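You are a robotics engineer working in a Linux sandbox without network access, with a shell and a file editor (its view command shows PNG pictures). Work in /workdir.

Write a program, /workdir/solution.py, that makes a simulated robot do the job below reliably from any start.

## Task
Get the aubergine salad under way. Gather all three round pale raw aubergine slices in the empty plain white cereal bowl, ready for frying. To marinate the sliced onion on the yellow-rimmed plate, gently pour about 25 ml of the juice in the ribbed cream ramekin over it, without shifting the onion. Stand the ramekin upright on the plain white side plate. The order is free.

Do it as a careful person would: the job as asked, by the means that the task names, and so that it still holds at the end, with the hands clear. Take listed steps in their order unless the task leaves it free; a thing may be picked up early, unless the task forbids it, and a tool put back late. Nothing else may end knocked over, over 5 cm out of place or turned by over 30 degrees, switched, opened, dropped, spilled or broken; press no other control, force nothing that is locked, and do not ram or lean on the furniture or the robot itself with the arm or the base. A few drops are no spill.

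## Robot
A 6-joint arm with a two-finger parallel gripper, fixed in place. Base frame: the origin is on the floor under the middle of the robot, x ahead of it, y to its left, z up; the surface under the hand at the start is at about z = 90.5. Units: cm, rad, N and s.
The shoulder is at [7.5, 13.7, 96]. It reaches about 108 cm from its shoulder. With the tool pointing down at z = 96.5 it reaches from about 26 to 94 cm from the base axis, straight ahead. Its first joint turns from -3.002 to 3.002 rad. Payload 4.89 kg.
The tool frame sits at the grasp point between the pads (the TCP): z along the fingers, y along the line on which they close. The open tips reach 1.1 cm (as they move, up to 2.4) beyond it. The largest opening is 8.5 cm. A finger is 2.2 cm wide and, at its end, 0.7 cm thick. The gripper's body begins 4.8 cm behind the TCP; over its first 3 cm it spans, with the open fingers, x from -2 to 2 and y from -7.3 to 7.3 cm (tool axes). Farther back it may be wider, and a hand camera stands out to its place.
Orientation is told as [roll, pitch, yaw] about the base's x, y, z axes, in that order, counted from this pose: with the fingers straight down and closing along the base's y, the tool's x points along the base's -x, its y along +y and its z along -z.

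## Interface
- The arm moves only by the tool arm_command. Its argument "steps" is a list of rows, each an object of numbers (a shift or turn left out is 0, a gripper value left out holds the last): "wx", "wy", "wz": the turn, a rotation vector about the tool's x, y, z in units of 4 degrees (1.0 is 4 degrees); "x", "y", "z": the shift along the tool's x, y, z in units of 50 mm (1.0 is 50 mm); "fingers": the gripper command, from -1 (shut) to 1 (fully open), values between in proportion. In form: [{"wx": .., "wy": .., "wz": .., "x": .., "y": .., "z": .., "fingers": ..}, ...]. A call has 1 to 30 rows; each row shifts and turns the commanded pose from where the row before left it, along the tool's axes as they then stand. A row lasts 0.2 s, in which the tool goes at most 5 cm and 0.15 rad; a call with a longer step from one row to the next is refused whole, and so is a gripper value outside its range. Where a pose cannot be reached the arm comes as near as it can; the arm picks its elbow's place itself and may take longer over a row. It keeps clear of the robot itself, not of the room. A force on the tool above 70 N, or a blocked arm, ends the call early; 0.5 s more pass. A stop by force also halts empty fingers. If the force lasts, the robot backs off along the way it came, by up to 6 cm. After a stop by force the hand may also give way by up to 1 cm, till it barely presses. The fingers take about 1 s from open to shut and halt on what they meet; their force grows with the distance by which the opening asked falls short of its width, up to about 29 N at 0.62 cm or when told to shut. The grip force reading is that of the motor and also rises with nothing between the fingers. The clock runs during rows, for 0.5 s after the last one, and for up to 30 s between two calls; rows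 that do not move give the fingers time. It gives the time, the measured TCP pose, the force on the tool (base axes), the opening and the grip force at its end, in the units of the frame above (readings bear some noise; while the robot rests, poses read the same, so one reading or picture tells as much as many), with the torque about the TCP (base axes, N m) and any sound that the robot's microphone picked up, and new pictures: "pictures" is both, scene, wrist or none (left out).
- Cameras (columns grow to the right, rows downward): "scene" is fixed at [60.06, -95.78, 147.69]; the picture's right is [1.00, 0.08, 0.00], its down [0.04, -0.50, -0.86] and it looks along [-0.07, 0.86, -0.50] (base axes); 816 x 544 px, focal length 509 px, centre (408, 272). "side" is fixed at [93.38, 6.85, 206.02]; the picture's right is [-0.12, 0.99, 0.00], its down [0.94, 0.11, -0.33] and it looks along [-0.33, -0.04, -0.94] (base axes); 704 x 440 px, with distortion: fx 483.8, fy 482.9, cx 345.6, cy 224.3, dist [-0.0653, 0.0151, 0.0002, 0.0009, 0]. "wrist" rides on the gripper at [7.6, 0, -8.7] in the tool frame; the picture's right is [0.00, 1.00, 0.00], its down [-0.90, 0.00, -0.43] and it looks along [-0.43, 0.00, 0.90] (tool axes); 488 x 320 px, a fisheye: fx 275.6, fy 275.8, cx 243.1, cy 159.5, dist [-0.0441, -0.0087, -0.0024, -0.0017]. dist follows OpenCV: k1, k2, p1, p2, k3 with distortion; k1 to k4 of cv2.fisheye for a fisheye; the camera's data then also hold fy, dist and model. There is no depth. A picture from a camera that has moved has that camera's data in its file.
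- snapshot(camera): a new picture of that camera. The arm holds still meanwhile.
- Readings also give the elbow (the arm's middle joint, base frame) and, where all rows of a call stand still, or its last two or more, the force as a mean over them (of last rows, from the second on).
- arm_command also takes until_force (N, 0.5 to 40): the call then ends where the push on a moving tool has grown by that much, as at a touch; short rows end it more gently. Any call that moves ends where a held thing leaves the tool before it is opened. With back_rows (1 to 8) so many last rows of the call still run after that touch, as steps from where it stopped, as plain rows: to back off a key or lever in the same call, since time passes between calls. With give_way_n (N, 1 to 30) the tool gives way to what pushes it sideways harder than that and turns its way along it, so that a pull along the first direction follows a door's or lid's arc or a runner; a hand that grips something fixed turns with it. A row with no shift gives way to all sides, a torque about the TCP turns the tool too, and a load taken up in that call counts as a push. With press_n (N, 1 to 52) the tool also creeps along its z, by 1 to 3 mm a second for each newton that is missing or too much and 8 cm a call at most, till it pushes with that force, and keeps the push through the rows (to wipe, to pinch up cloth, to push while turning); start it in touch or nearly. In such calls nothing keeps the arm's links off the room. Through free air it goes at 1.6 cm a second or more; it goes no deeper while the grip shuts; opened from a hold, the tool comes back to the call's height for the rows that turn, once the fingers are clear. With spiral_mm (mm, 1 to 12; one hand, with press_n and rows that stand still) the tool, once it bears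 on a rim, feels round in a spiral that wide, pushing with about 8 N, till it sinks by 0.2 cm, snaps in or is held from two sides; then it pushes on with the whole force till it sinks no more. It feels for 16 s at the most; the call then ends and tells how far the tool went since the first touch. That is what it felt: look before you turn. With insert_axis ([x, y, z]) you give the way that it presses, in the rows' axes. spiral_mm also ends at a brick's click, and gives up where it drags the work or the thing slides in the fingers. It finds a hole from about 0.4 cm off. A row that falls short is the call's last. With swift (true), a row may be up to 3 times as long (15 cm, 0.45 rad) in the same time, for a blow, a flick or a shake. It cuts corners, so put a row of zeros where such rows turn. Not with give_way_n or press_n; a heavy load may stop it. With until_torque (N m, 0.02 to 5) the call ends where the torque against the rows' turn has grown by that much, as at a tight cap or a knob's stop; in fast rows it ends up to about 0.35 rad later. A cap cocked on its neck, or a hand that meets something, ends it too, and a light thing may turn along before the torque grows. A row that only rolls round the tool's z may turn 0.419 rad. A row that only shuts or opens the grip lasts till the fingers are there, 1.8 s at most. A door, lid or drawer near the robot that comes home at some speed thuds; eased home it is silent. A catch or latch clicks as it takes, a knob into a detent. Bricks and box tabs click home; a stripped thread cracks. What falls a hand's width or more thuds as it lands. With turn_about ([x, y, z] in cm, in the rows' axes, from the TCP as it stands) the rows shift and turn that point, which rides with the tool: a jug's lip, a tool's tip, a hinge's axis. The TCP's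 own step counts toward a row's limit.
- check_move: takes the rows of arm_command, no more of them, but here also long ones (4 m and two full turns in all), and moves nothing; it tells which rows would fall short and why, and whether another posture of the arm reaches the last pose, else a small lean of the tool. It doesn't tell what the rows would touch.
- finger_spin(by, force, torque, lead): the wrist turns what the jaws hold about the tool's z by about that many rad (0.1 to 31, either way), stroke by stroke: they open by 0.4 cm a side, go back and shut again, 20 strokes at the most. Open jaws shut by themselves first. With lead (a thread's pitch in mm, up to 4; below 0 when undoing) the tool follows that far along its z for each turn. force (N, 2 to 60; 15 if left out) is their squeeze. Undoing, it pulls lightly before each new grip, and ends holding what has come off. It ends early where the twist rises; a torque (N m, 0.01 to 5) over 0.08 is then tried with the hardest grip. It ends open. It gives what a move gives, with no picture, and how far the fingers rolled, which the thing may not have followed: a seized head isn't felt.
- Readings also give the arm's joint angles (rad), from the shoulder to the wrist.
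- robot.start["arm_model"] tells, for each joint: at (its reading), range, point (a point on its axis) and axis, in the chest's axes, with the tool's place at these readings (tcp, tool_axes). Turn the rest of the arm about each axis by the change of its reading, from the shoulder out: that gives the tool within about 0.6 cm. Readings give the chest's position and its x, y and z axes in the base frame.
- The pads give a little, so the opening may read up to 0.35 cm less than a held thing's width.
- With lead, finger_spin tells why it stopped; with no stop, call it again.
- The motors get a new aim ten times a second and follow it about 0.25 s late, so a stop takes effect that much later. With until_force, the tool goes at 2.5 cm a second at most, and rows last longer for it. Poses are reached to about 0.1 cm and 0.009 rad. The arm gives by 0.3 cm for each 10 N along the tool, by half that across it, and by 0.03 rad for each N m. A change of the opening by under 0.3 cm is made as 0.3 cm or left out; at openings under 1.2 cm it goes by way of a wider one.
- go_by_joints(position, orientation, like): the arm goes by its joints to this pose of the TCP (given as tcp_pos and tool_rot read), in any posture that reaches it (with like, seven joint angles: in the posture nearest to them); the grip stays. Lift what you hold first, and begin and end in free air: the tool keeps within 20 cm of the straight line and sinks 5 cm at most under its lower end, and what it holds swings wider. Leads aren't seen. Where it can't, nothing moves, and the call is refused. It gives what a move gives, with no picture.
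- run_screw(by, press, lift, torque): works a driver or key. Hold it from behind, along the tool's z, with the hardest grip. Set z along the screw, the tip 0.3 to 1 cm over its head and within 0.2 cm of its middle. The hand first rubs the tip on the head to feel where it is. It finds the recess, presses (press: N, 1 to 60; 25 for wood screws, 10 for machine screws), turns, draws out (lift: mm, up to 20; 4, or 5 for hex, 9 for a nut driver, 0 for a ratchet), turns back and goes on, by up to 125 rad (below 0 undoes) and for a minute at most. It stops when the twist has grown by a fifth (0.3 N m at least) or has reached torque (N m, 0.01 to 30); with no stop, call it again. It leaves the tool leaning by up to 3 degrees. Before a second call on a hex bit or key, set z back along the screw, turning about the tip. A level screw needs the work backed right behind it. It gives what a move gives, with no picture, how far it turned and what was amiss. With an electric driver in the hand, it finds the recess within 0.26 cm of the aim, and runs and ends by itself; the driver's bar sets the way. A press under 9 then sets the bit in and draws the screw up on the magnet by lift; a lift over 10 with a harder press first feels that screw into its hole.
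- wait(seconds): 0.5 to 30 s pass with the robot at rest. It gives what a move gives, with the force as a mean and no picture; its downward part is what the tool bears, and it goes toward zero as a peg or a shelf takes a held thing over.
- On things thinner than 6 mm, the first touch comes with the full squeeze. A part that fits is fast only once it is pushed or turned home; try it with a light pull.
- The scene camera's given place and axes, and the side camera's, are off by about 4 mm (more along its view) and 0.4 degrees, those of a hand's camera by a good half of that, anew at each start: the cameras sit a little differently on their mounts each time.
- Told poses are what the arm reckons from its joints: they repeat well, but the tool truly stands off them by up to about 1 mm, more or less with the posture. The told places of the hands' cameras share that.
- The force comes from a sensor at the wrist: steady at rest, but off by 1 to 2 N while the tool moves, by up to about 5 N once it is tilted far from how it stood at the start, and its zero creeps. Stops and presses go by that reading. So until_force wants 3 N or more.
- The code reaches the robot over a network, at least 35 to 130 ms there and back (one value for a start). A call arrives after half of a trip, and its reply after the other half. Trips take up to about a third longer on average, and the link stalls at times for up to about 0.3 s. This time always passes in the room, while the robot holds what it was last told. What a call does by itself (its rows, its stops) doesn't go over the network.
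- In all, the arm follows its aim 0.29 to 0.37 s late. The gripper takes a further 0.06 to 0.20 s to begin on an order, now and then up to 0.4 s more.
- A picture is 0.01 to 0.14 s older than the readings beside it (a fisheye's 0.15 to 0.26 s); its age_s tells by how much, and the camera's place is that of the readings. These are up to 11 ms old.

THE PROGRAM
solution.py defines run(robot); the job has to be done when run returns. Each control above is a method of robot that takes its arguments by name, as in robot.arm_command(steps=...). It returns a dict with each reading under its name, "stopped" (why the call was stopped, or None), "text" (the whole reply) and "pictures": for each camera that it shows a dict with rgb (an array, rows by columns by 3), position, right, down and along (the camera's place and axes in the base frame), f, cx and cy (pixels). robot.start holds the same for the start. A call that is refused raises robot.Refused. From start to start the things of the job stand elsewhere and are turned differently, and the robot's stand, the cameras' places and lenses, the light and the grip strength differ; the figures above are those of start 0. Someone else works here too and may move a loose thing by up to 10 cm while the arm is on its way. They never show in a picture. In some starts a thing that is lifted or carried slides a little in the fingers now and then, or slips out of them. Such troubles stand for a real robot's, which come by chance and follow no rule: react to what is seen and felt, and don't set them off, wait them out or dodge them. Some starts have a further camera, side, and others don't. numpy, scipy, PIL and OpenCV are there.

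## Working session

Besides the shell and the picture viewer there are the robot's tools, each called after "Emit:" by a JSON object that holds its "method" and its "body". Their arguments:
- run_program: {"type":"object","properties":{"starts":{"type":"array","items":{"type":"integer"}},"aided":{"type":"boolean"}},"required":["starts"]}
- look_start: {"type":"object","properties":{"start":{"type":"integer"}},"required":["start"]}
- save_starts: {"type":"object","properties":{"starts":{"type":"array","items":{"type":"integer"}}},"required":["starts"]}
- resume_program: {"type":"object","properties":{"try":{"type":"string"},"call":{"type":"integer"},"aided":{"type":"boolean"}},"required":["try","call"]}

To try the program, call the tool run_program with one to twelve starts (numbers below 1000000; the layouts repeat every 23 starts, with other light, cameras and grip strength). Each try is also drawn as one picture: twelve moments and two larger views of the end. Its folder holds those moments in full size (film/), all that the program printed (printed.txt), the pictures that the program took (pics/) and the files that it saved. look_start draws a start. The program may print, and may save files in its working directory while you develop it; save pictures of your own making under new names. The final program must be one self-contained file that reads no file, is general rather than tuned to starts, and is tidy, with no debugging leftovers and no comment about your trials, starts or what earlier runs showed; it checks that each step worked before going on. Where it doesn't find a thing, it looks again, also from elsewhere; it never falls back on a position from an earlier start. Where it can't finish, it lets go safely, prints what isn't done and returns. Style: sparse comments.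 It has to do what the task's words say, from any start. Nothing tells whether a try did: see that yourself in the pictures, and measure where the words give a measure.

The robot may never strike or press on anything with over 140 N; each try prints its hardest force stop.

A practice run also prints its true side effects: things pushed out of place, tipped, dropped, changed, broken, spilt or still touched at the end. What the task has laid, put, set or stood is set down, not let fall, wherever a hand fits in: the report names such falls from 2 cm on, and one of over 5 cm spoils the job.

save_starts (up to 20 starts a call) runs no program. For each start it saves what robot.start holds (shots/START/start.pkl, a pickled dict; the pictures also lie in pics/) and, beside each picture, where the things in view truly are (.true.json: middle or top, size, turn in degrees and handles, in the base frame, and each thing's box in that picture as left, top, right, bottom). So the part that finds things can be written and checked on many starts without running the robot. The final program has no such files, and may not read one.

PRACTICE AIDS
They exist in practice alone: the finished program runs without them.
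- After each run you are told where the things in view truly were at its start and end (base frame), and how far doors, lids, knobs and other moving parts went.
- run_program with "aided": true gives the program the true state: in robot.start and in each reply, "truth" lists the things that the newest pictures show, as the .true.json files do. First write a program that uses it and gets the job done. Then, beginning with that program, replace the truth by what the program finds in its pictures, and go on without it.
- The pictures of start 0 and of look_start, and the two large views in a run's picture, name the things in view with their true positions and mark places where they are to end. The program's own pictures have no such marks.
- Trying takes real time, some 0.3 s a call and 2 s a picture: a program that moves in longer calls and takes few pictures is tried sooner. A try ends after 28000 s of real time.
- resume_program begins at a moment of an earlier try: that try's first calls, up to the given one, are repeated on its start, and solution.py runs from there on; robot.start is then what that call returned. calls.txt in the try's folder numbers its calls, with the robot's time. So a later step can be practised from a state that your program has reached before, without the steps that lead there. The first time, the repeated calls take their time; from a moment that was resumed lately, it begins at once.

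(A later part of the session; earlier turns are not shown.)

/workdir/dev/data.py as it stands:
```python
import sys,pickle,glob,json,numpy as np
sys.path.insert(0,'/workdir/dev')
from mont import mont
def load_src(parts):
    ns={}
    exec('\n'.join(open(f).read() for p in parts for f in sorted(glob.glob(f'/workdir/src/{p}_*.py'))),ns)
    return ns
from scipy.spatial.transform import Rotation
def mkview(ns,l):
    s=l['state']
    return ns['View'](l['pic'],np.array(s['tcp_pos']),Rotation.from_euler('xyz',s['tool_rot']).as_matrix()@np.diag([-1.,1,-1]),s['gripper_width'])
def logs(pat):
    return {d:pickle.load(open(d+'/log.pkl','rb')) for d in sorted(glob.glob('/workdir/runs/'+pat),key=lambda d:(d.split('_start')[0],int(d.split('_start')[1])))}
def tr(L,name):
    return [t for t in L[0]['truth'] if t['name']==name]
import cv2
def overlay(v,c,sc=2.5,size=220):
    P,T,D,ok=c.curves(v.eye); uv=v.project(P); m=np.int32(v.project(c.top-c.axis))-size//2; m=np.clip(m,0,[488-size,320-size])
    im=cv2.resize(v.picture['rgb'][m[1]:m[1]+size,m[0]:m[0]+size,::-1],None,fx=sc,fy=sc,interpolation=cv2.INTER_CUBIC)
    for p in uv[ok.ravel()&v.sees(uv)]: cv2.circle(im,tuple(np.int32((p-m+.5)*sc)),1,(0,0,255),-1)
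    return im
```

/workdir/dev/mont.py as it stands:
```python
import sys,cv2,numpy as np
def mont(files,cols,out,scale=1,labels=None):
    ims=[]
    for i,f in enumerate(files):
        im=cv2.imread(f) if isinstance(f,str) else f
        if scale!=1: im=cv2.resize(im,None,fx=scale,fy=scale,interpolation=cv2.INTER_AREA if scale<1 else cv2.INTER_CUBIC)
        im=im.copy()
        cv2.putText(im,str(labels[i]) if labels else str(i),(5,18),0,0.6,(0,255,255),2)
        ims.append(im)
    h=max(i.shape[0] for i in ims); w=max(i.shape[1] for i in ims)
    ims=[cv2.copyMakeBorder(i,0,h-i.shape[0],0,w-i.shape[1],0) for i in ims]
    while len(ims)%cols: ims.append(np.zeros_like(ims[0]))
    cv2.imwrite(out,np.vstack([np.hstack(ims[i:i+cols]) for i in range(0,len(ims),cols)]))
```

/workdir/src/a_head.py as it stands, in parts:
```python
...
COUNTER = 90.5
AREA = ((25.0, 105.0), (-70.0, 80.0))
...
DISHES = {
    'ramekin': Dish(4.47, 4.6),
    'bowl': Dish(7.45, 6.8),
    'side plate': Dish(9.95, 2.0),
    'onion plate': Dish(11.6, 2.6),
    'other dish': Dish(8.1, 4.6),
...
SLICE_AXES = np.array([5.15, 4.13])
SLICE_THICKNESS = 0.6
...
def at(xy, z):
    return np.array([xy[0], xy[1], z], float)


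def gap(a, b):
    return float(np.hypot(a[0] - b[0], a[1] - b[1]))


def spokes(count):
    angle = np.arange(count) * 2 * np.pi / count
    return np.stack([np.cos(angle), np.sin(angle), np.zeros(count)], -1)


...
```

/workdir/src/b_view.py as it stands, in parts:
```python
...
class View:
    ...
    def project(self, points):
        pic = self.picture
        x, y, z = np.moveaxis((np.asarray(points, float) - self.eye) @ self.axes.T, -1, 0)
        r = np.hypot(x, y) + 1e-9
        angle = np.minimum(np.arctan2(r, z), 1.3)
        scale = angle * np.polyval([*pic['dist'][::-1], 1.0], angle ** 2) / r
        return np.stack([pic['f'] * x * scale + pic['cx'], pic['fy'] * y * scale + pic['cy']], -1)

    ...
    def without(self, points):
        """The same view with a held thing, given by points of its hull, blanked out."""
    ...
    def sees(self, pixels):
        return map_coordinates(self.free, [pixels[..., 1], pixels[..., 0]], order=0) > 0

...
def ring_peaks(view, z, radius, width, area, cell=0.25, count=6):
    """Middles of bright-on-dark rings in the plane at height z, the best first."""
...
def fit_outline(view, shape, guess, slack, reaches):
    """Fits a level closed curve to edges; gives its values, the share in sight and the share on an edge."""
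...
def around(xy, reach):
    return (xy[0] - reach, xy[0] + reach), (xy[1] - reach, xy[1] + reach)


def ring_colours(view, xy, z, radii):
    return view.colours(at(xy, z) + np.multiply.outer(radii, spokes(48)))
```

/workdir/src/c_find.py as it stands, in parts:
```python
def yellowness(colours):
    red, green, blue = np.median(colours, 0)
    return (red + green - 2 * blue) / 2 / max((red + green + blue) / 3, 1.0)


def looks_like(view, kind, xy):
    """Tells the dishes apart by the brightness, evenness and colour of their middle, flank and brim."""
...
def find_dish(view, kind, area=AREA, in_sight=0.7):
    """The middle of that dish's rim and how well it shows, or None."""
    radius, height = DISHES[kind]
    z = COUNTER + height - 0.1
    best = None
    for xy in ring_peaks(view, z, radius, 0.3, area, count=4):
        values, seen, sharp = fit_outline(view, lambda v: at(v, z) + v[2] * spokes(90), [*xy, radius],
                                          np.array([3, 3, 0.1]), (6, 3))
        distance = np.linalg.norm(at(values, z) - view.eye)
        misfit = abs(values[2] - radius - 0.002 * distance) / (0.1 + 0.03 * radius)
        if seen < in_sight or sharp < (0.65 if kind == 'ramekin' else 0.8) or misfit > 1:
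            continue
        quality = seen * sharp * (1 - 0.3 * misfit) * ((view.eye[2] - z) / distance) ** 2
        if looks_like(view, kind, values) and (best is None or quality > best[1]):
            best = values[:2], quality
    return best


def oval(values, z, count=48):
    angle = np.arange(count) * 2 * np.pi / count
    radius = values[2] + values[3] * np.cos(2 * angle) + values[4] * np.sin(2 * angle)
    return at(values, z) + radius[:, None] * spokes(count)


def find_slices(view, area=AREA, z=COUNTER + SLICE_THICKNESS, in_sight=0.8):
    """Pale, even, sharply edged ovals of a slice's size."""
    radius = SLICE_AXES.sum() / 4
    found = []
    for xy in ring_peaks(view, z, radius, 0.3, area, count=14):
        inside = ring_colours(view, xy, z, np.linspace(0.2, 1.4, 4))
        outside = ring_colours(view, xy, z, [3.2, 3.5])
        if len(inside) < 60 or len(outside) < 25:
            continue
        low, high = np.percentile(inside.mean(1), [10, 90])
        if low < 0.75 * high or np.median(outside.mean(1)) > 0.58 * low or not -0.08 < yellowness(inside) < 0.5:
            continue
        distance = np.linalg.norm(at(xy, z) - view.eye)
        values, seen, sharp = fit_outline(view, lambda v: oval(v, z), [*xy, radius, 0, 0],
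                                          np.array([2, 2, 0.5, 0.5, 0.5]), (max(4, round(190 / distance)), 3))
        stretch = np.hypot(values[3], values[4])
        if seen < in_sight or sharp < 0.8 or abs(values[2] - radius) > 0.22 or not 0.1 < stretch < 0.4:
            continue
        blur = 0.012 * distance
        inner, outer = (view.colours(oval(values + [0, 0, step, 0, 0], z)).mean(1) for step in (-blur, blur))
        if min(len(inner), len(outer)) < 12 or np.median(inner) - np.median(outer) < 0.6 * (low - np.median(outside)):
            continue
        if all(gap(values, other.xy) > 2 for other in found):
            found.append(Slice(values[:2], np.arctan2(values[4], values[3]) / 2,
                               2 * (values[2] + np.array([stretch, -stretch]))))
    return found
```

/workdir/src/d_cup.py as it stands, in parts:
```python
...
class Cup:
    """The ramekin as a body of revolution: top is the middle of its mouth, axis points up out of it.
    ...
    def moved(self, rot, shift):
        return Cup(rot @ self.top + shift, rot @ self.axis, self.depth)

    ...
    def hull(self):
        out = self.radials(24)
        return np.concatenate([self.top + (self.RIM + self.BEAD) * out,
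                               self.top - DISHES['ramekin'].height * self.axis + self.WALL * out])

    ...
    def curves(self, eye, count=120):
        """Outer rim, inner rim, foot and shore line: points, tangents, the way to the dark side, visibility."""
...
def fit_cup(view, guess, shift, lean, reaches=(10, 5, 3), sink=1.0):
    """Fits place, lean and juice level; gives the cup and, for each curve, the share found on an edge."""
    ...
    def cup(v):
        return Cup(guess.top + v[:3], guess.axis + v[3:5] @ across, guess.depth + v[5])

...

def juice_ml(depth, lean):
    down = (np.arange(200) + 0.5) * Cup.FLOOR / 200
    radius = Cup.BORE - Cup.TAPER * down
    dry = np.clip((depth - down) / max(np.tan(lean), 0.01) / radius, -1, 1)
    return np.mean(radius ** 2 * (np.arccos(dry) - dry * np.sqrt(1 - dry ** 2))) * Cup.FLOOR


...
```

```bash
cd /workdir; sed -n 1,60p runs/007_start8/printed.txt | grep "pic\|Not" | cut -c1-100 | head -24; grep -B3 -m1 "Slice:" runs/007_start5/printed.txt | cut -c1-150;  grep -B8 -m1 "Ramekin:" runs/007_start1/printed.txt | cut -c1-150; grep -B1  "Slice:" runs/007_start[13]/printed.txt | grep pic; grep "pic" runs/007_start8/printed.txt | sed -n 22,50p | cut -c1-90
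```

```text
#3 pic 0 survey>look>look
#6 pic 1 survey>look>look
#9 pic 2 survey>look>look
#12 pic 3 gather_slices>take_slice>look>look
#16 pic 4 gather_slices>take_slice>look>look
#24 pic 5 gather_slices>lay_slice>hover>look>look
#27 pic 6 gather_slices>lay_slice>hover>place_of>survey>look>look
#30 pic 7 gather_slices>lay_slice>hover>place_of>survey>look>look
#33 pic 8 gather_slices>lay_slice>hover>place_of>survey>look>look
#36 pic 9 gather_slices>lay_slice>hover>look>look
#39 pic 10 gather_slices>lay_slice>hover>place_of>survey>look>look
#42 pic 11 gather_slices>lay_slice>hover>place_of>survey>look>look
#45 pic 12 gather_slices>lay_slice>hover>place_of>survey>look>look
#48 pic 13 gather_slices>lay_slice>hover>look>look
#51 pic 14 gather_slices>lay_slice>hover>place_of>survey>look>look
#54 pic 15 gather_slices>lay_slice>hover>place_of>survey>look>look
#57 pic 16 gather_slices>lay_slice>hover>place_of>survey>look>look
#60 pic 17 gather_slices>lay_slice>hover>look>look
#63 pic 18 gather_slices>lay_slice>hover>place_of>survey>look>look
#66 pic 19 gather_slices>lay_slice>hover>place_of>survey>look>look
#69 pic 20 gather_slices>lay_slice>hover>place_of>survey>look>look
#72 pic 21 gather_slices>lay_slice>hover>look>look
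#75 pic 22 gather_slices>lay_slice>hover>place_of>survey>look>look
#78 pic 23 gather_slices>lay_slice>hover>place_of>survey>look>look
#13 t20.3 gather_slices>take_slice n2 p[50.95, 13.46, 101.08] r[0.0, -0.002, -0.745] F[-0.3, -0.3, -0.2] w5.65 g0.0  
#14 t24.0 gather_slices>take_slice n15 p[50.96, 13.45, 93.94] r[0.0, -0.002, -0.737] F[0.3, -0.2, 0.3] w5.65 g0.0  
#16 pic 4 gather_slices>take_slice>look>look
Slice: the slice is not between the fingers; looking again.
#97 t163.2 gather_slices>lay_slice n30 p[61.79, 41.79, 94.72] r[0.007, -0.007, 0.437] F[0.8, 0.2, 2.0] w3.99 g5.9 STOP stopped in row 14: the force on
#98 t164.3 gather_slices>lay_slice n2 p[61.79, 41.79, 94.8] r[0.007, -0.007, 0.437] F[0.9, 0.5, 0.0] w3.99 g5.4  
#99 t165.8 gather_slices>lay_slice n3 p[61.79, 41.79, 94.8] r[0.007, -0.007, 0.427] F[0.1, 0.3, 0.0] w4.91 g0.0  
#100 t167.9 gather_slices>lay_slice n7 p[61.73, 41.79, 103.62] r[0.007, -0.007, 0.427] F[0.5, -0.1, -0.9] w4.91 g0.0  
#102 pic 20 gather_slices>lay_slice>look>look
#103 t172.3 with_ramekin>take_ramekin>hover>travel n13 p[43.23, 8.01, 102.67] r[0.002, 0.002, 0.004] F[0.2, 1.0, -0.3] w2.44 g0.1  
#105 pic 21 with_ramekin>take_ramekin>hover>look>look
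  standing [42.93  4.14 95.07] [-1.94  1.03] 2.356 [1. 0. 0. 1.]
Ramekin: the ramekin is not where it was; looking again.
runs/007_start1/printed.txt-#62 pic 12 gather_slices>take_slice>look>look
runs/007_start1/printed.txt-#74 pic 15 gather_slices>take_slice>look>look
runs/007_start3/printed.txt-#62 pic 12 gather_slices>take_slice>look>look
#72 pic 21 gather_slices>lay_slice>hover>look>look
#75 pic 22 gather_slices>lay_slice>hover>place_of>survey>look>look
#78 pic 23 gather_slices>lay_slice>hover>place_of>survey>look>look
#81 pic 24 gather_slices>lay_slice>hover>place_of>survey>look>look
#84 pic 25 gather_slices>lay_slice>hover>look>look
#93 pic 26 with_ramekin>take_ramekin>hover>look>look
#97 pic 27 with_ramekin>take_ramekin>look>look
#103 pic 28 with_ramekin>take_ramekin>look>look
#107 pic 29 with_ramekin>pour_portion>measure_juice>look
#112 pic 30 with_ramekin>pour_portion>pour>hover>look>look
#116 pic 31 with_ramekin>pour_portion>pour>hover>place_of>survey>look>look
#120 pic 32 with_ramekin>pour_portion>pour>hover>place_of>survey>look>look
#123 pic 33 with_ramekin>pour_portion>pour>hover>place_of>survey>look>look
#126 pic 34 with_ramekin>pour_portion>pour>hover>place_of>survey>look>look
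#131 pic 35 with_ramekin>pour_portion>pour>hover>look>look
#135 pic 36 with_ramekin>pour_portion>pour>look>look
#139 pic 37 with_ramekin>pour_portion>pour>look>look
#143 pic 38 with_ramekin>pour_portion>pour>look>look
#152 pic 39 with_ramekin>pour_portion>measure_juice>look
#157 pic 40 with_ramekin>pour_portion>pour>hover>look>look
#161 pic 41 with_ramekin>pour_portion>pour>hover>place_of>survey>look>look
#165 pic 42 with_ramekin>pour_portion>pour>hover>place_of>survey>look>look
#168 pic 43 with_ramekin>pour_portion>pour>hover>place_of>survey>look>look
#171 pic 44 with_ramekin>pour_portion>pour>hover>place_of>survey>look>look
#176 pic 45 with_ramekin>pour_portion>pour>hover>look>look
#180 pic 46 with_ramekin>pour_portion>pour>look>look
#184 pic 47 with_ramekin>pour_portion>pour>look>look
#188 pic 48 with_ramekin>pour_portion>pour>look>look
#197 pic 49 with_ramekin>pour_portion>measure_juice>look
```

```bash
cd /workdir/dev; cat > pick.py <<'E'
import sys,pickle; sys.path.insert(0,'/workdir/dev')
from mont import mont
ims=[];lab=[]
for a in sys.argv[3:]:
    d,idx=a.split(':'); L=pickle.load(open(f'/workdir/runs/{d.replace("_","_start")}/log.pkl','rb'))
    for i in idx.split(','):
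        ims.append(L[int(i)]['pic']['rgb'][...,::-1]); lab.append(f'{d} {i} {L[int(i)]["tag"]}')
mont(ims,int(sys.argv[1]),'/workdir/dev/a.png',float(sys.argv[2]),lab)
E
python3 pick.py 3 1 007_0:12 007_1:12,21 007_5:3,4 007_8:5,6,7,30,31,35,36
```

```text
(no output)
```

View /workdir/dev/a.png

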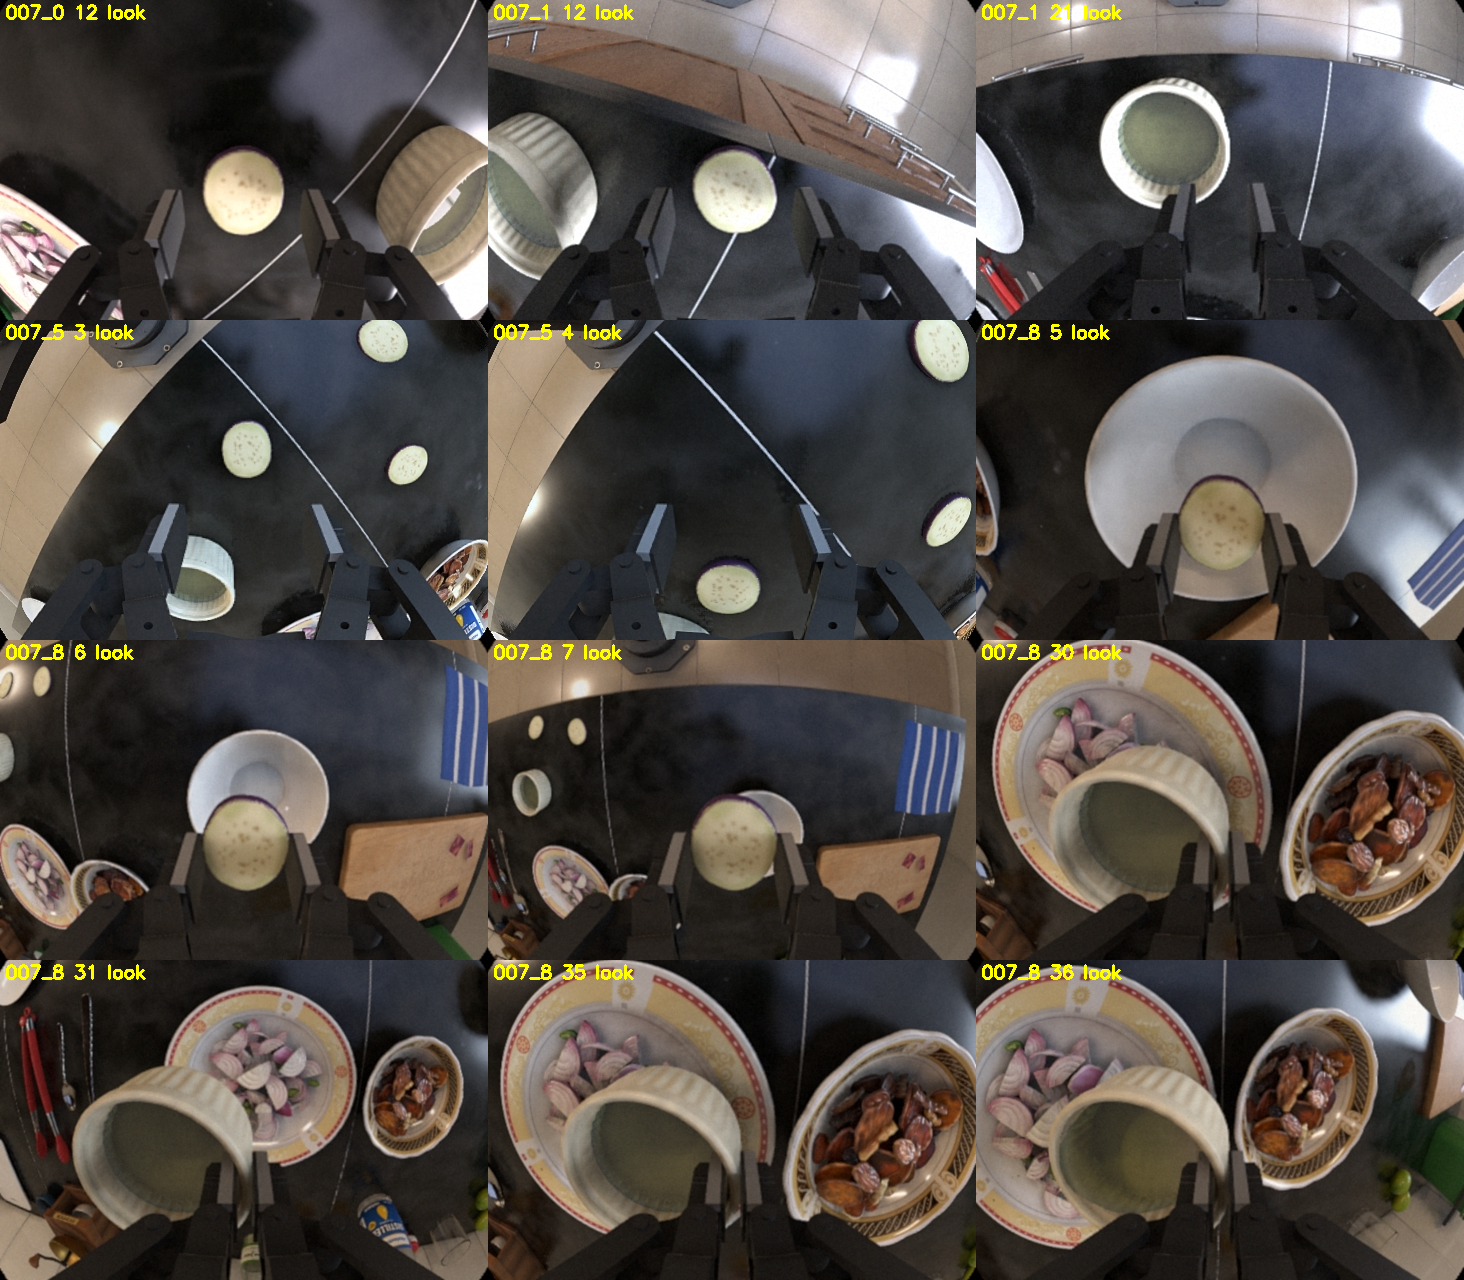

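```bash
cd /workdir; grep "lay_slice n.*STOP" runs/007_*/printed.txt | sed 's/runs.007_//; s/STOP.*//; s/printed.txt//; s/gather_slices>lay_slice//' | cut -c1-140; cd dev; cat > t12.py <<'E'
from data import *
np.set_printoptions(linewidth=200,precision=2,suppress=True)
ns=load_src('abcd'); globals().update({k:v for k,v in ns.items() if k[0]!='_'})
R=logs('007_*')
def L(s): return R[f'/workdir/runs/007_start{s}']
for s,i in ((0,12),(1,12),(1,15),(3,12),(8,4)):
    v=mkview(ns,L(s)[i]); z=91.1
    for xy in ring_peaks(v,z,2.32,0.3,around(v.tcp,3),count=1):
        inside = ring_colours(v, xy, z, np.linspace(0.2, 1.4, 4)); outside = ring_colours(v, xy, z, [3.2, 3.5])
        print(s,i,xy,np.percentile(inside.mean(1),[10,50,90]),np.median(outside.mean(1)),len(outside),yellowness(inside),fit_outline(v, lambda v: oval(v, z), [*xy, 2.32, 0, 0],np.array([2, 2, 0.5, 0.5, 0.5]), (14, 3)))
for s,i,k in ((8,5,'bowl'),(8,30,'onion plate'),(8,35,'onion plate'),(3,5,'bowl')):
    v=mkview(ns,L(s)[i]); radius,h=DISHES[k]; z=90.4+h
    for xy in ring_peaks(v,z,radius,0.3,around(v.tcp,13),count=1):
        print(s,i,k,radius,fit_outline(v, lambda v: at(v, z) + v[2] * spokes(90), [*xy, radius],np.array([3, 3, 0.1]), (6, 3)),looks_like(v,k,xy))
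E
python3 t12.py
```

```text
start0/:#27 t48.8  n16 p[52.82, 42.71, 93.6] r[-0.004, 0.002, 1.182] F[0.2, 0.1, 1.0] w3.88 g5.1 
start0/:#50 t85.3  n23 p[52.83, 42.83, 94.24] r[-0.003, -0.005, 0.89] F[0.0, 0.1, 1.2] w3.88 g5.8 
start1/:#27 t46.5  n16 p[61.84, 41.75, 93.51] r[-0.004, -0.005, 1.44] F[0.3, -0.1, 1.1] w3.93 g4.8 
start1/:#50 t87.5  n23 p[62.08, 41.9, 94.21] r[0.0, -0.002, -1.173] F[0.3, 0.6, 1.6] w3.93 g4.3 
start1/:#97 t163.2  n30 p[61.79, 41.79, 94.72] r[0.007, -0.007, 0.437] F[0.8, 0.2, 2.0] w3.99 g5.9 
start2/:#27 t45.2  n16 p[48.28, 56.79, 93.75] r[-0.004, -0.01, -0.541] F[-0.4, 0.3, 1.0] w3.83 g7.1 
start2/:#50 t85.2  n22 p[48.31, 57.18, 94.24] r[0.001, -0.002, 0.815] F[0.4, 0.3, 2.0] w3.83 g6.4 
start2/:#73 t126.6  n30 p[48.11, 56.78, 94.81] r[0.007, -0.002, -1.185] F[0.3, 0.5, 1.0] w3.89 g10.2 
start3/:#27 t48.4  n15 p[58.34, 41.11, 93.58] r[-0.002, -0.004, -0.43] F[-0.1, 0.0, 0.5] w3.94 g3.9 
start3/:#50 t86.5  n23 p[58.26, 41.64, 94.14] r[0.002, 0.0, 0.759] F[-0.1, 0.3, 1.5] w3.94 g3.6 
start3/:#109 t184.8  n30 p[58.33, 41.14, 94.67] r[0.011, 0.003, -0.305] F[0.1, 0.5, 1.4] w3.91 g4.1 
start5/:#42 t69.9  n15 p[55.44, 46.54, 93.54] r[-0.003, -0.004, 1.063] F[0.0, 0.0, 0.2] w3.89 g3.6 
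start5/:#65 t105.9  n22 p[55.51, 46.56, 94.23] r[-0.009, 0.005, 1.218] F[0.1, 0.1, 1.5] w3.89 g5.5 
start5/:#88 t146.9  n30 p[55.63, 47.05, 94.64] r[0.0, 0.0, -0.832] F[0.2, 0.2, 1.4] w3.89 g6.2 
0 12 [64.83 11.78] [167.71 227.66 240.72] 22.861198 70 0.20092814 (array([64.89, 11.66,  2.25,  0.11,  0.23]), np.float64(1.0), np.float64(0.9791666666666666))
1 12 [39.4  15.65] [167.64 221.98 247.78] 60.914463 71 0.09810182 (array([39.4 , 15.59,  2.26,  0.09,  0.2 ]), np.float64(1.0), np.float64(1.0))
1 15 [39.33 15.59] [167.04 224.4  248.14] 61.497894 69 0.09537445 (array([39.38, 15.57,  2.25,  0.08,  0.2 ]), np.float64(1.0), np.float64(1.0))
3 12 [43.16 16.81] [154.47 198.23 215.53] 31.72514 68 0.18171829 (array([43.08, 16.7 ,  2.31,  0.2 , -0.14]), np.float64(1.0), np.float64(1.0))
8 4 [49.36 35.47] [135.17 152.12 157.68] 15.851408 68 0.23311993 (array([49.31, 35.42,  2.33,  0.07,  0.23]), np.float64(1.0), np.float64(0.9791666666666666))
8 5 bowl 7.45 (array([66.06, 44.09,  7.85]), np.float64(0.7888888888888889), np.float64(0.9859154929577465)) True
8 30 onion plate 11.6 (array([83.2 ,  2.03, 11.59]), np.float64(0.7111111111111111), np.float64(0.703125)) True
8 35 onion plate 11.6 (array([83.05,  2.5 , 11.99]), np.float64(0.6777777777777778), np.float64(0.9836065573770492)) True
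3 5 bowl 7.45 (array([58.29, 41.12,  7.79]), np.float64(0.7888888888888889), np.float64(1.0)) True
```

```bash
cd /workdir; python3 - <<'E'
s=open('src/c_find.py').read()
a=s.index("    for xy in ring_peaks(view, z, radius, 0.3, area, count=4):"); b=s.index("def oval(")
s=s[:a]+'''    for xy in ring_peaks(view, z, radius, 0.35, area, count=4):
        distance = np.linalg.norm(at(xy, z) - view.eye)
        rim = (radius + 0.002 * distance) * spokes(90)
        values, seen, sharp = fit_outline(view, lambda v: v + rim, at(xy, z), np.array([3, 3, 0.02 * distance]),
                                          (np.clip(round(240 / distance), 6, 14), 5, 3))
        misfit = abs(values[2] - z) / (0.8 + 0.035 * (view.eye[2] - z))
        if seen < in_sight or sharp < (0.65 if kind == 'ramekin' else 0.8) or misfit > 1:
            continue
        quality = seen * sharp * (1 - 0.3 * misfit) * ((view.eye[2] - z) / distance) ** 2
        if looks_like(view, kind, values) and (best is None or quality > best[1]):
            best = values[:2], quality
    return best


'''+s[b:]
s=s.replace('''def find_slices(view, area=AREA, z=COUNTER + SLICE_THICKNESS, in_sight=0.8):
    """Pale, even, sharply edged ovals of a slice's size."""
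    radius = SLICE_AXES.sum() / 4
''','''def find_slices(view, area=AREA, in_sight=0.8):
    """Pale, sharply edged ovals of a slice's size on the dark counter."""
    radius, z = SLICE_AXES.sum() / 4, COUNTER + SLICE_THICKNESS
''')
s=s.replace('''        low, high = np.percentile(inside.mean(1), [10, 90])
        if low < 0.75 * high or np.median(outside.mean(1)) > 0.58 * low or not -0.08 < yellowness(inside) < 0.5:
            continue
''','''        low, usual, high = np.percentile(inside.mean(1), [10, 40, 90])
        ground = np.median(outside.mean(1))
        if low < 0.55 * high or ground > 0.58 * usual or not -0.08 < yellowness(inside) < 0.5:
            continue
''')
s=s.replace('''        if seen < in_sight or sharp < 0.8 or abs(values[2] - radius) > 0.22 or not 0.1 < stretch < 0.4:''','''        sized = abs(values[2] / radius - 1) < 0.08 + 0.7 / (view.eye[2] - z)
        if seen < in_sight or sharp < 0.8 or not sized or not 0.1 < stretch < 0.4:''')
s=s.replace("< 0.6 * (low - np.median(outside)):","< 0.6 * (low - ground):")
open('src/c_find.py','w').write(s)
s=open('src/d_cup.py').read()
s=s.replace('''

def juice_ml(''','''

def slide_of(view, cup):
    """How far the held ramekin has slid along the fingers, going by the edges of its rim and foot."""
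    slides = np.arange(-0.4, 2.2, 0.05)
    scores = []
    for slide in slides:
        points, _, dark, visible = cup.moved(np.eye(3), slide * view.rot[:, 2]).curves(view.eye)
        inside, outside = (view.project(points + side * dark).reshape(4, -1, 2)[:3] for side in (-0.09, 0.09))
        bright, dim = (map_coordinates(view.grey, [p[..., 1], p[..., 0]], order=1) + 5 for p in (inside, outside))
        use = visible[:3] & view.sees(inside) & view.sees(outside)
        contrast = np.clip((bright - dim) / (bright + dim), 0, 0.3) * use
        scores.append(contrast.sum(1) / np.maximum(use.sum(1), 8) @ [0.5, 1.5, 1.0])
    return slides[np.argmax(scores)]


def juice_ml(''')
open('src/d_cup.py','w').write(s)
E
cd dev; cat > t13.py <<'E'
from data import *
np.set_printoptions(linewidth=200,precision=2,suppress=True)
ns=load_src('abcd'); globals().update({k:v for k,v in ns.items() if k[0]!='_'})
import time
for d,L in logs(sys.argv[1]).items():
    ref=None; out=[]
    for i,l in enumerate(L):
        if l['state']['gripper_width']>1: ref=None; continue
        v=mkview(ns,l); t=[t for t in l['truth'] if t['name']=='ramekin']
        tz=(v.rot.T@(np.array(t[0]['centre'])-v.tcp))[2] if t else np.nan
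        if ref is None:
            c,h=fit_cup(v,Cup(v.tcp+v.rot@np.array([0,-4.1,0.7]),v.rot@np.array([0,-0.05,-1.]),2.4),0.5,0.1)
            ref=c.moved(v.rot.T,-v.rot.T@v.tcp); t0=tz
        t1=time.time(); s=slide_of(v,ref.moved(v.rot,v.tcp))
        out.append(f"{np.degrees(l['state']['tool_rot'][0]):.0f}°:{s:.2f}/{tz-t0:.2f}")
    print(d[-8:],' '.join(out),round(time.time()-t1,2))
E
python3 t13.py '007_*'
cat > t14.py <<'E'
from data import *
import time
np.set_printoptions(linewidth=200,precision=2,suppress=True)
ns=load_src('abcd'); globals().update({k:v for k,v in ns.items() if k[0]!='_'})
names={'ramekin':'ramekin','bowl':'cereal bowl','side plate':'side plate','onion plate':'yellow-rimmed plate'}
E={k:[] for k in list(names)+['slice']}
for d,L in logs(sys.argv[1]).items():
    for i,l in enumerate(L):
        v=mkview(ns,l); who=l.get('who',l['tag']); T=l['truth']
        w=l['state']['gripper_width']
        if w<1: v=v.without(Cup(v.tcp+v.rot@np.array([0,-4.1,0.9]),v.rot@np.array([0,-0.05,-1.])).hull())
        elif l['state']['finger_force']>1.5: v=v.without(v.tcp+v.rot[:,2]*1.8+2.8*spokes(16))
        far='survey' in who or who=='start'
        for k in names:
            t=[np.array(t['centre'][:2]) for t in T if t['name']==names[k]]
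            if far:
                r=find_dish(v,k)
                if r and (not t or gap(r[0],t[0])>1.8): print('  FALSE',d[-8:],i,k,r,t)
                elif r: E[k].append((0,gap(r[0],t[0])))
            elif t and gap(t[0],v.tcp)<11 and not (k=='ramekin' and w<1) and 'take_slice' not in who:
                r=find_dish(v,k,around(t[0],13),0.25)
                if r is None: print('  MISS',d[-8:],i,k,who)
                else: E[k].append((1,gap(r[0],t[0])))
        S=[t for t in T if 'raw aubergine' in t['name']]
        if far or 'take_slice' in who:
            F=find_slices(v,in_sight=0.8 if far else 0.6)
            for s in F:
                e=min([gap(s.xy,t['centre']) for t in S],default=9)
                if e>1.8: print('  FALSE slice',d[-8:],i,who,s.xy,s.axes)
                else: E['slice'].append((not far and gap(s.xy,v.tcp)<2,e))
            if not far:
                for t in S:
                    if gap(t['centre'],v.tcp)<3 and not any(gap(s.xy,t['centre'])<1.5 for s in F): print('  MISS slice',d[-8:],i,who)
for k,e in E.items():
    e=np.array(e)
    print(k,[(int((e[:,0]==m).sum()),np.percentile(e[e[:,0]==m,1],[50,90,100])) for m in (0,1) if (e[:,0]==m).any()])
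E
(python3 t14.py '006_*' > o6.txt &  python3 t14.py '007_*' > o7.txt; wait); cat o6.txt o7.txt
```

```text
7_start0 0°:0.05/0.00 -1°:0.15/0.01 -2°:0.15/-0.00 27°:0.20/0.05 35°:0.20/0.02 39°:0.15/-0.00 -3°:0.15/0.03 -2°:0.25/-0.01 35°:0.20/0.03 40°:0.20/0.01 42°:0.15/0.02 -1°:0.15/-0.01 -2°:0.10/-0.04 0.02
7_start1 1°:-0.15/0.00 -3°:-0.10/-0.05 -3°:0.70/0.60 25°:0.65/0.57 33°:0.65/0.59 37°:0.55/0.52 -2°:0.50/0.53 -3°:0.70/0.57 0.02
7_start2 -0°:-0.10/0.00 -3°:-0.10/0.00 -3°:0.15/-0.02 26°:0.10/-0.04 34°:0.65/0.73 39°:0.70/0.68 -2°:1.45/1.55 -5°:1.50/1.60 32°:1.45/1.55 37°:1.45/1.59 38°:1.50/1.56 -5°:1.50/1.60 -6°:1.45/1.59 0.02
7_start3 0°:-0.10/0.00 -3°:-0.10/0.03 -3°:0.05/0.09 25°:-0.05/0.03 32°:-0.00/-0.00 36°:0.05/0.02 -3°:0.40/0.48 -3°:0.95/1.05 0.03
7_start5 0°:-0.00/0.00 -4°:-0.00/-0.04 -4°:0.10/-0.01 24°:0.10/-0.00 32°:0.15/0.02 35°:0.15/-0.01 -4°:0.05/-0.03 -4°:0.10/0.00 31°:0.20/-0.04 35°:0.20/0.04 36°:0.25/-0.02 -4°:0.05/-0.04 -4°:0.05/0.03 0.04
7_start8 0°:-0.00/0.00 -5°:-0.00/-0.01 -5°:0.10/-0.01 -4°:-0.00/-0.01 -4°:-0.10/0.02 -5°:-0.00/-0.03 -4°:-0.00/-0.03 -4°:-0.00/0.03 23°:0.05/0.06 31°:0.10/0.07 35°:0.10/-0.01 -4°:0.10/-0.01 -4°:0.10/-0.02 -3°:0.10/0.03 -4°:-0.15/0.03 -4°:0.05/0.02 -4°:-0.05/-0.01 -4°:0.05/0.04 32°:0.10/-0.03 36°:0.10/-0.01 37°:0.10/0.00 -4°:-0.00/0.00 -4°:-0.05/0.02 0.04
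  FALSE slice 6_start1 1 survey [102.7   58.01] [5.46 4.62]
  FALSE slice _start12 2 survey [ 76.76 -39.94] [5.05 3.61]
ramekin [(41, array([0.46, 1.11, 1.8 ])), (24, array([0.24, 0.37, 0.38]))]
bowl [(23, array([0.37, 0.5 , 0.86])), (7, array([0.21, 0.3 , 0.37]))]
side plate [(32, array([0.42, 0.56, 0.83])), (5, array([0.32, 0.38, 0.42]))]
onion plate [(18, array([0.31, 0.53, 0.54])), (12, array([0.35, 0.47, 0.62]))]
slice [(128, array([0.38, 0.75, 1.64]))]
  MISS 7_start0 53 onion plate with_ramekin>pour_portion>pour>look>look
  MISS 7_start0 56 ramekin with_ramekin>stand_on_plate>look>look
  MISS 7_start1 32 ramekin with_ramekin>stand_on_plate>look>look
  MISS 7_start2 30 ramekin with_ramekin>stand_on_plate>look>look
  MISS 7_start3 20 bowl gather_slices>lay_slice>hover>look>look
  MISS 7_start3 36 ramekin with_ramekin>stand_on_plate>look>look
  MISS 7_start5 34 ramekin with_ramekin>stand_on_plate>look>look
  MISS 7_start8 30 onion plate with_ramekin>pour_portion>pour>hover>look>look
  MISS 7_start8 40 onion plate with_ramekin>pour_portion>pour>hover>look>look
  MISS 7_start8 51 ramekin with_ramekin>stand_on_plate>look>look
ramekin [(41, array([0.34, 1.21, 1.5 ])), (13, array([0.19, 0.32, 0.37]))]
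bowl [(19, array([0.31, 0.44, 0.47])), (35, array([0.21, 0.31, 0.33]))]
side plate [(23, array([0.28, 0.46, 0.66])), (12, array([0.19, 0.36, 0.39]))]
onion plate [(9, array([0.3 , 0.54, 0.56])), (39, array([0.27, 0.34, 0.39]))]
slice [(121, array([0.27, 0.53, 0.83])), (57, array([0.17, 0.42, 0.5 ]))]
```

```bash
cd /workdir/dev; cat > t12.py <<'E'
from data import *
np.set_printoptions(linewidth=200,precision=2,suppress=True)
ns=load_src('abcd'); globals().update({k:v for k,v in ns.items() if k[0]!='_'})
names={'ramekin':'ramekin','bowl':'cereal bowl','side plate':'side plate','onion plate':'yellow-rimmed plate'}
ims=[]
for a in sys.argv[1:]:
    d,i,k=a.split(':'); l=pickle.load(open(f'/workdir/runs/{d.replace("_","_start")}/log.pkl','rb'))[int(i)]
    v=mkview(ns,l); radius,h=DISHES[k]; z=90.4+h; w=l['state']['gripper_width']
    if w<1: v=v.without(Cup(v.tcp+v.rot@np.array([0,-4.1,0.9]),v.rot@np.array([0,-0.05,-1.])).hull())
    elif l['state']['finger_force']>1.5: v=v.without(v.tcp+v.rot[:,2]*1.8+2.8*spokes(16))
    im=l['pic']['rgb'][...,::-1].copy()
    t=[t['centre'] for t in l['truth'] if t['name']==names[k]]
    for xy in ring_peaks(v,z,radius,0.35,around(t[0],13),count=4):
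        distance = np.linalg.norm(at(xy, z) - v.eye); rim = (radius + 0.002 * distance) * spokes(90)
        r=fit_outline(v, lambda v: v + rim, at(xy, z), np.array([3, 3, 0.02 * distance]),(np.clip(round(240 / distance), 6, 14), 5, 3))
        print(a,t,xy,r,looks_like(v,k,r[0]))
        for p in v.project(r[0]+rim): cv2.circle(im,tuple(np.int32(p)),1,(0,0,255),-1)
    ims.append(im)
mont(ims,2,'a.png',1.3)
E
python3 t12.py "007_8:30:onion plate" "007_8:40:onion plate" "007_3:20:bowl" "007_0:53:onion plate"
```

```text
007_8:30:onion plate [[82.8, 2.8, 91.8]] [82.95  1.95] (array([83.24,  1.99, 92.94]), np.float64(0.7), np.float64(0.6984126984126984)) True
007_8:30:onion plate [[82.8, 2.8, 91.8]] [85.7 26.7] (array([86.38, 27.53, 90.44]), np.float64(0.5555555555555556), np.float64(0.9)) False
007_8:40:onion plate [[82.8, 2.8, 91.8]] [82.95  1.95] (array([83.2 ,  1.99, 92.89]), np.float64(0.7111111111111111), np.float64(0.703125)) True
007_8:40:onion plate [[82.8, 2.8, 91.8]] [85.45 26.95] (array([86.38, 27.64, 90.44]), np.float64(0.5666666666666667), np.float64(0.9019607843137255)) False
007_3:20:bowl [[57.9, 41.4, 93.9]] [57.95 41.45] (array([58.04, 41.25, 97.66]), np.float64(0.7666666666666667), np.float64(1.0)) False
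007_3:20:bowl [[57.9, 41.4, 93.9]] [67.95 60.45] (array([66.43, 59.69, 99.11]), np.float64(0.45555555555555555), np.float64(0.4634146341463415)) False
007_3:20:bowl [[57.9, 41.4, 93.9]] [66.45 60.2 ] (array([ 64.37,  58.9 , 100.05]), np.float64(0.4777777777777778), np.float64(0.3488372093023256)) False
007_3:20:bowl [[57.9, 41.4, 93.9]] [59.95 36.95] (array([60.84, 37.02, 94.53]), np.float64(0.6333333333333333), np.float64(0.17543859649122806)) False
007_0:53:onion plate [[82.8, 2.8, 91.8]] [82.7   2.95] (array([82.82,  2.79, 92.96]), np.float64(0.23333333333333334), np.float64(1.0)) True
```

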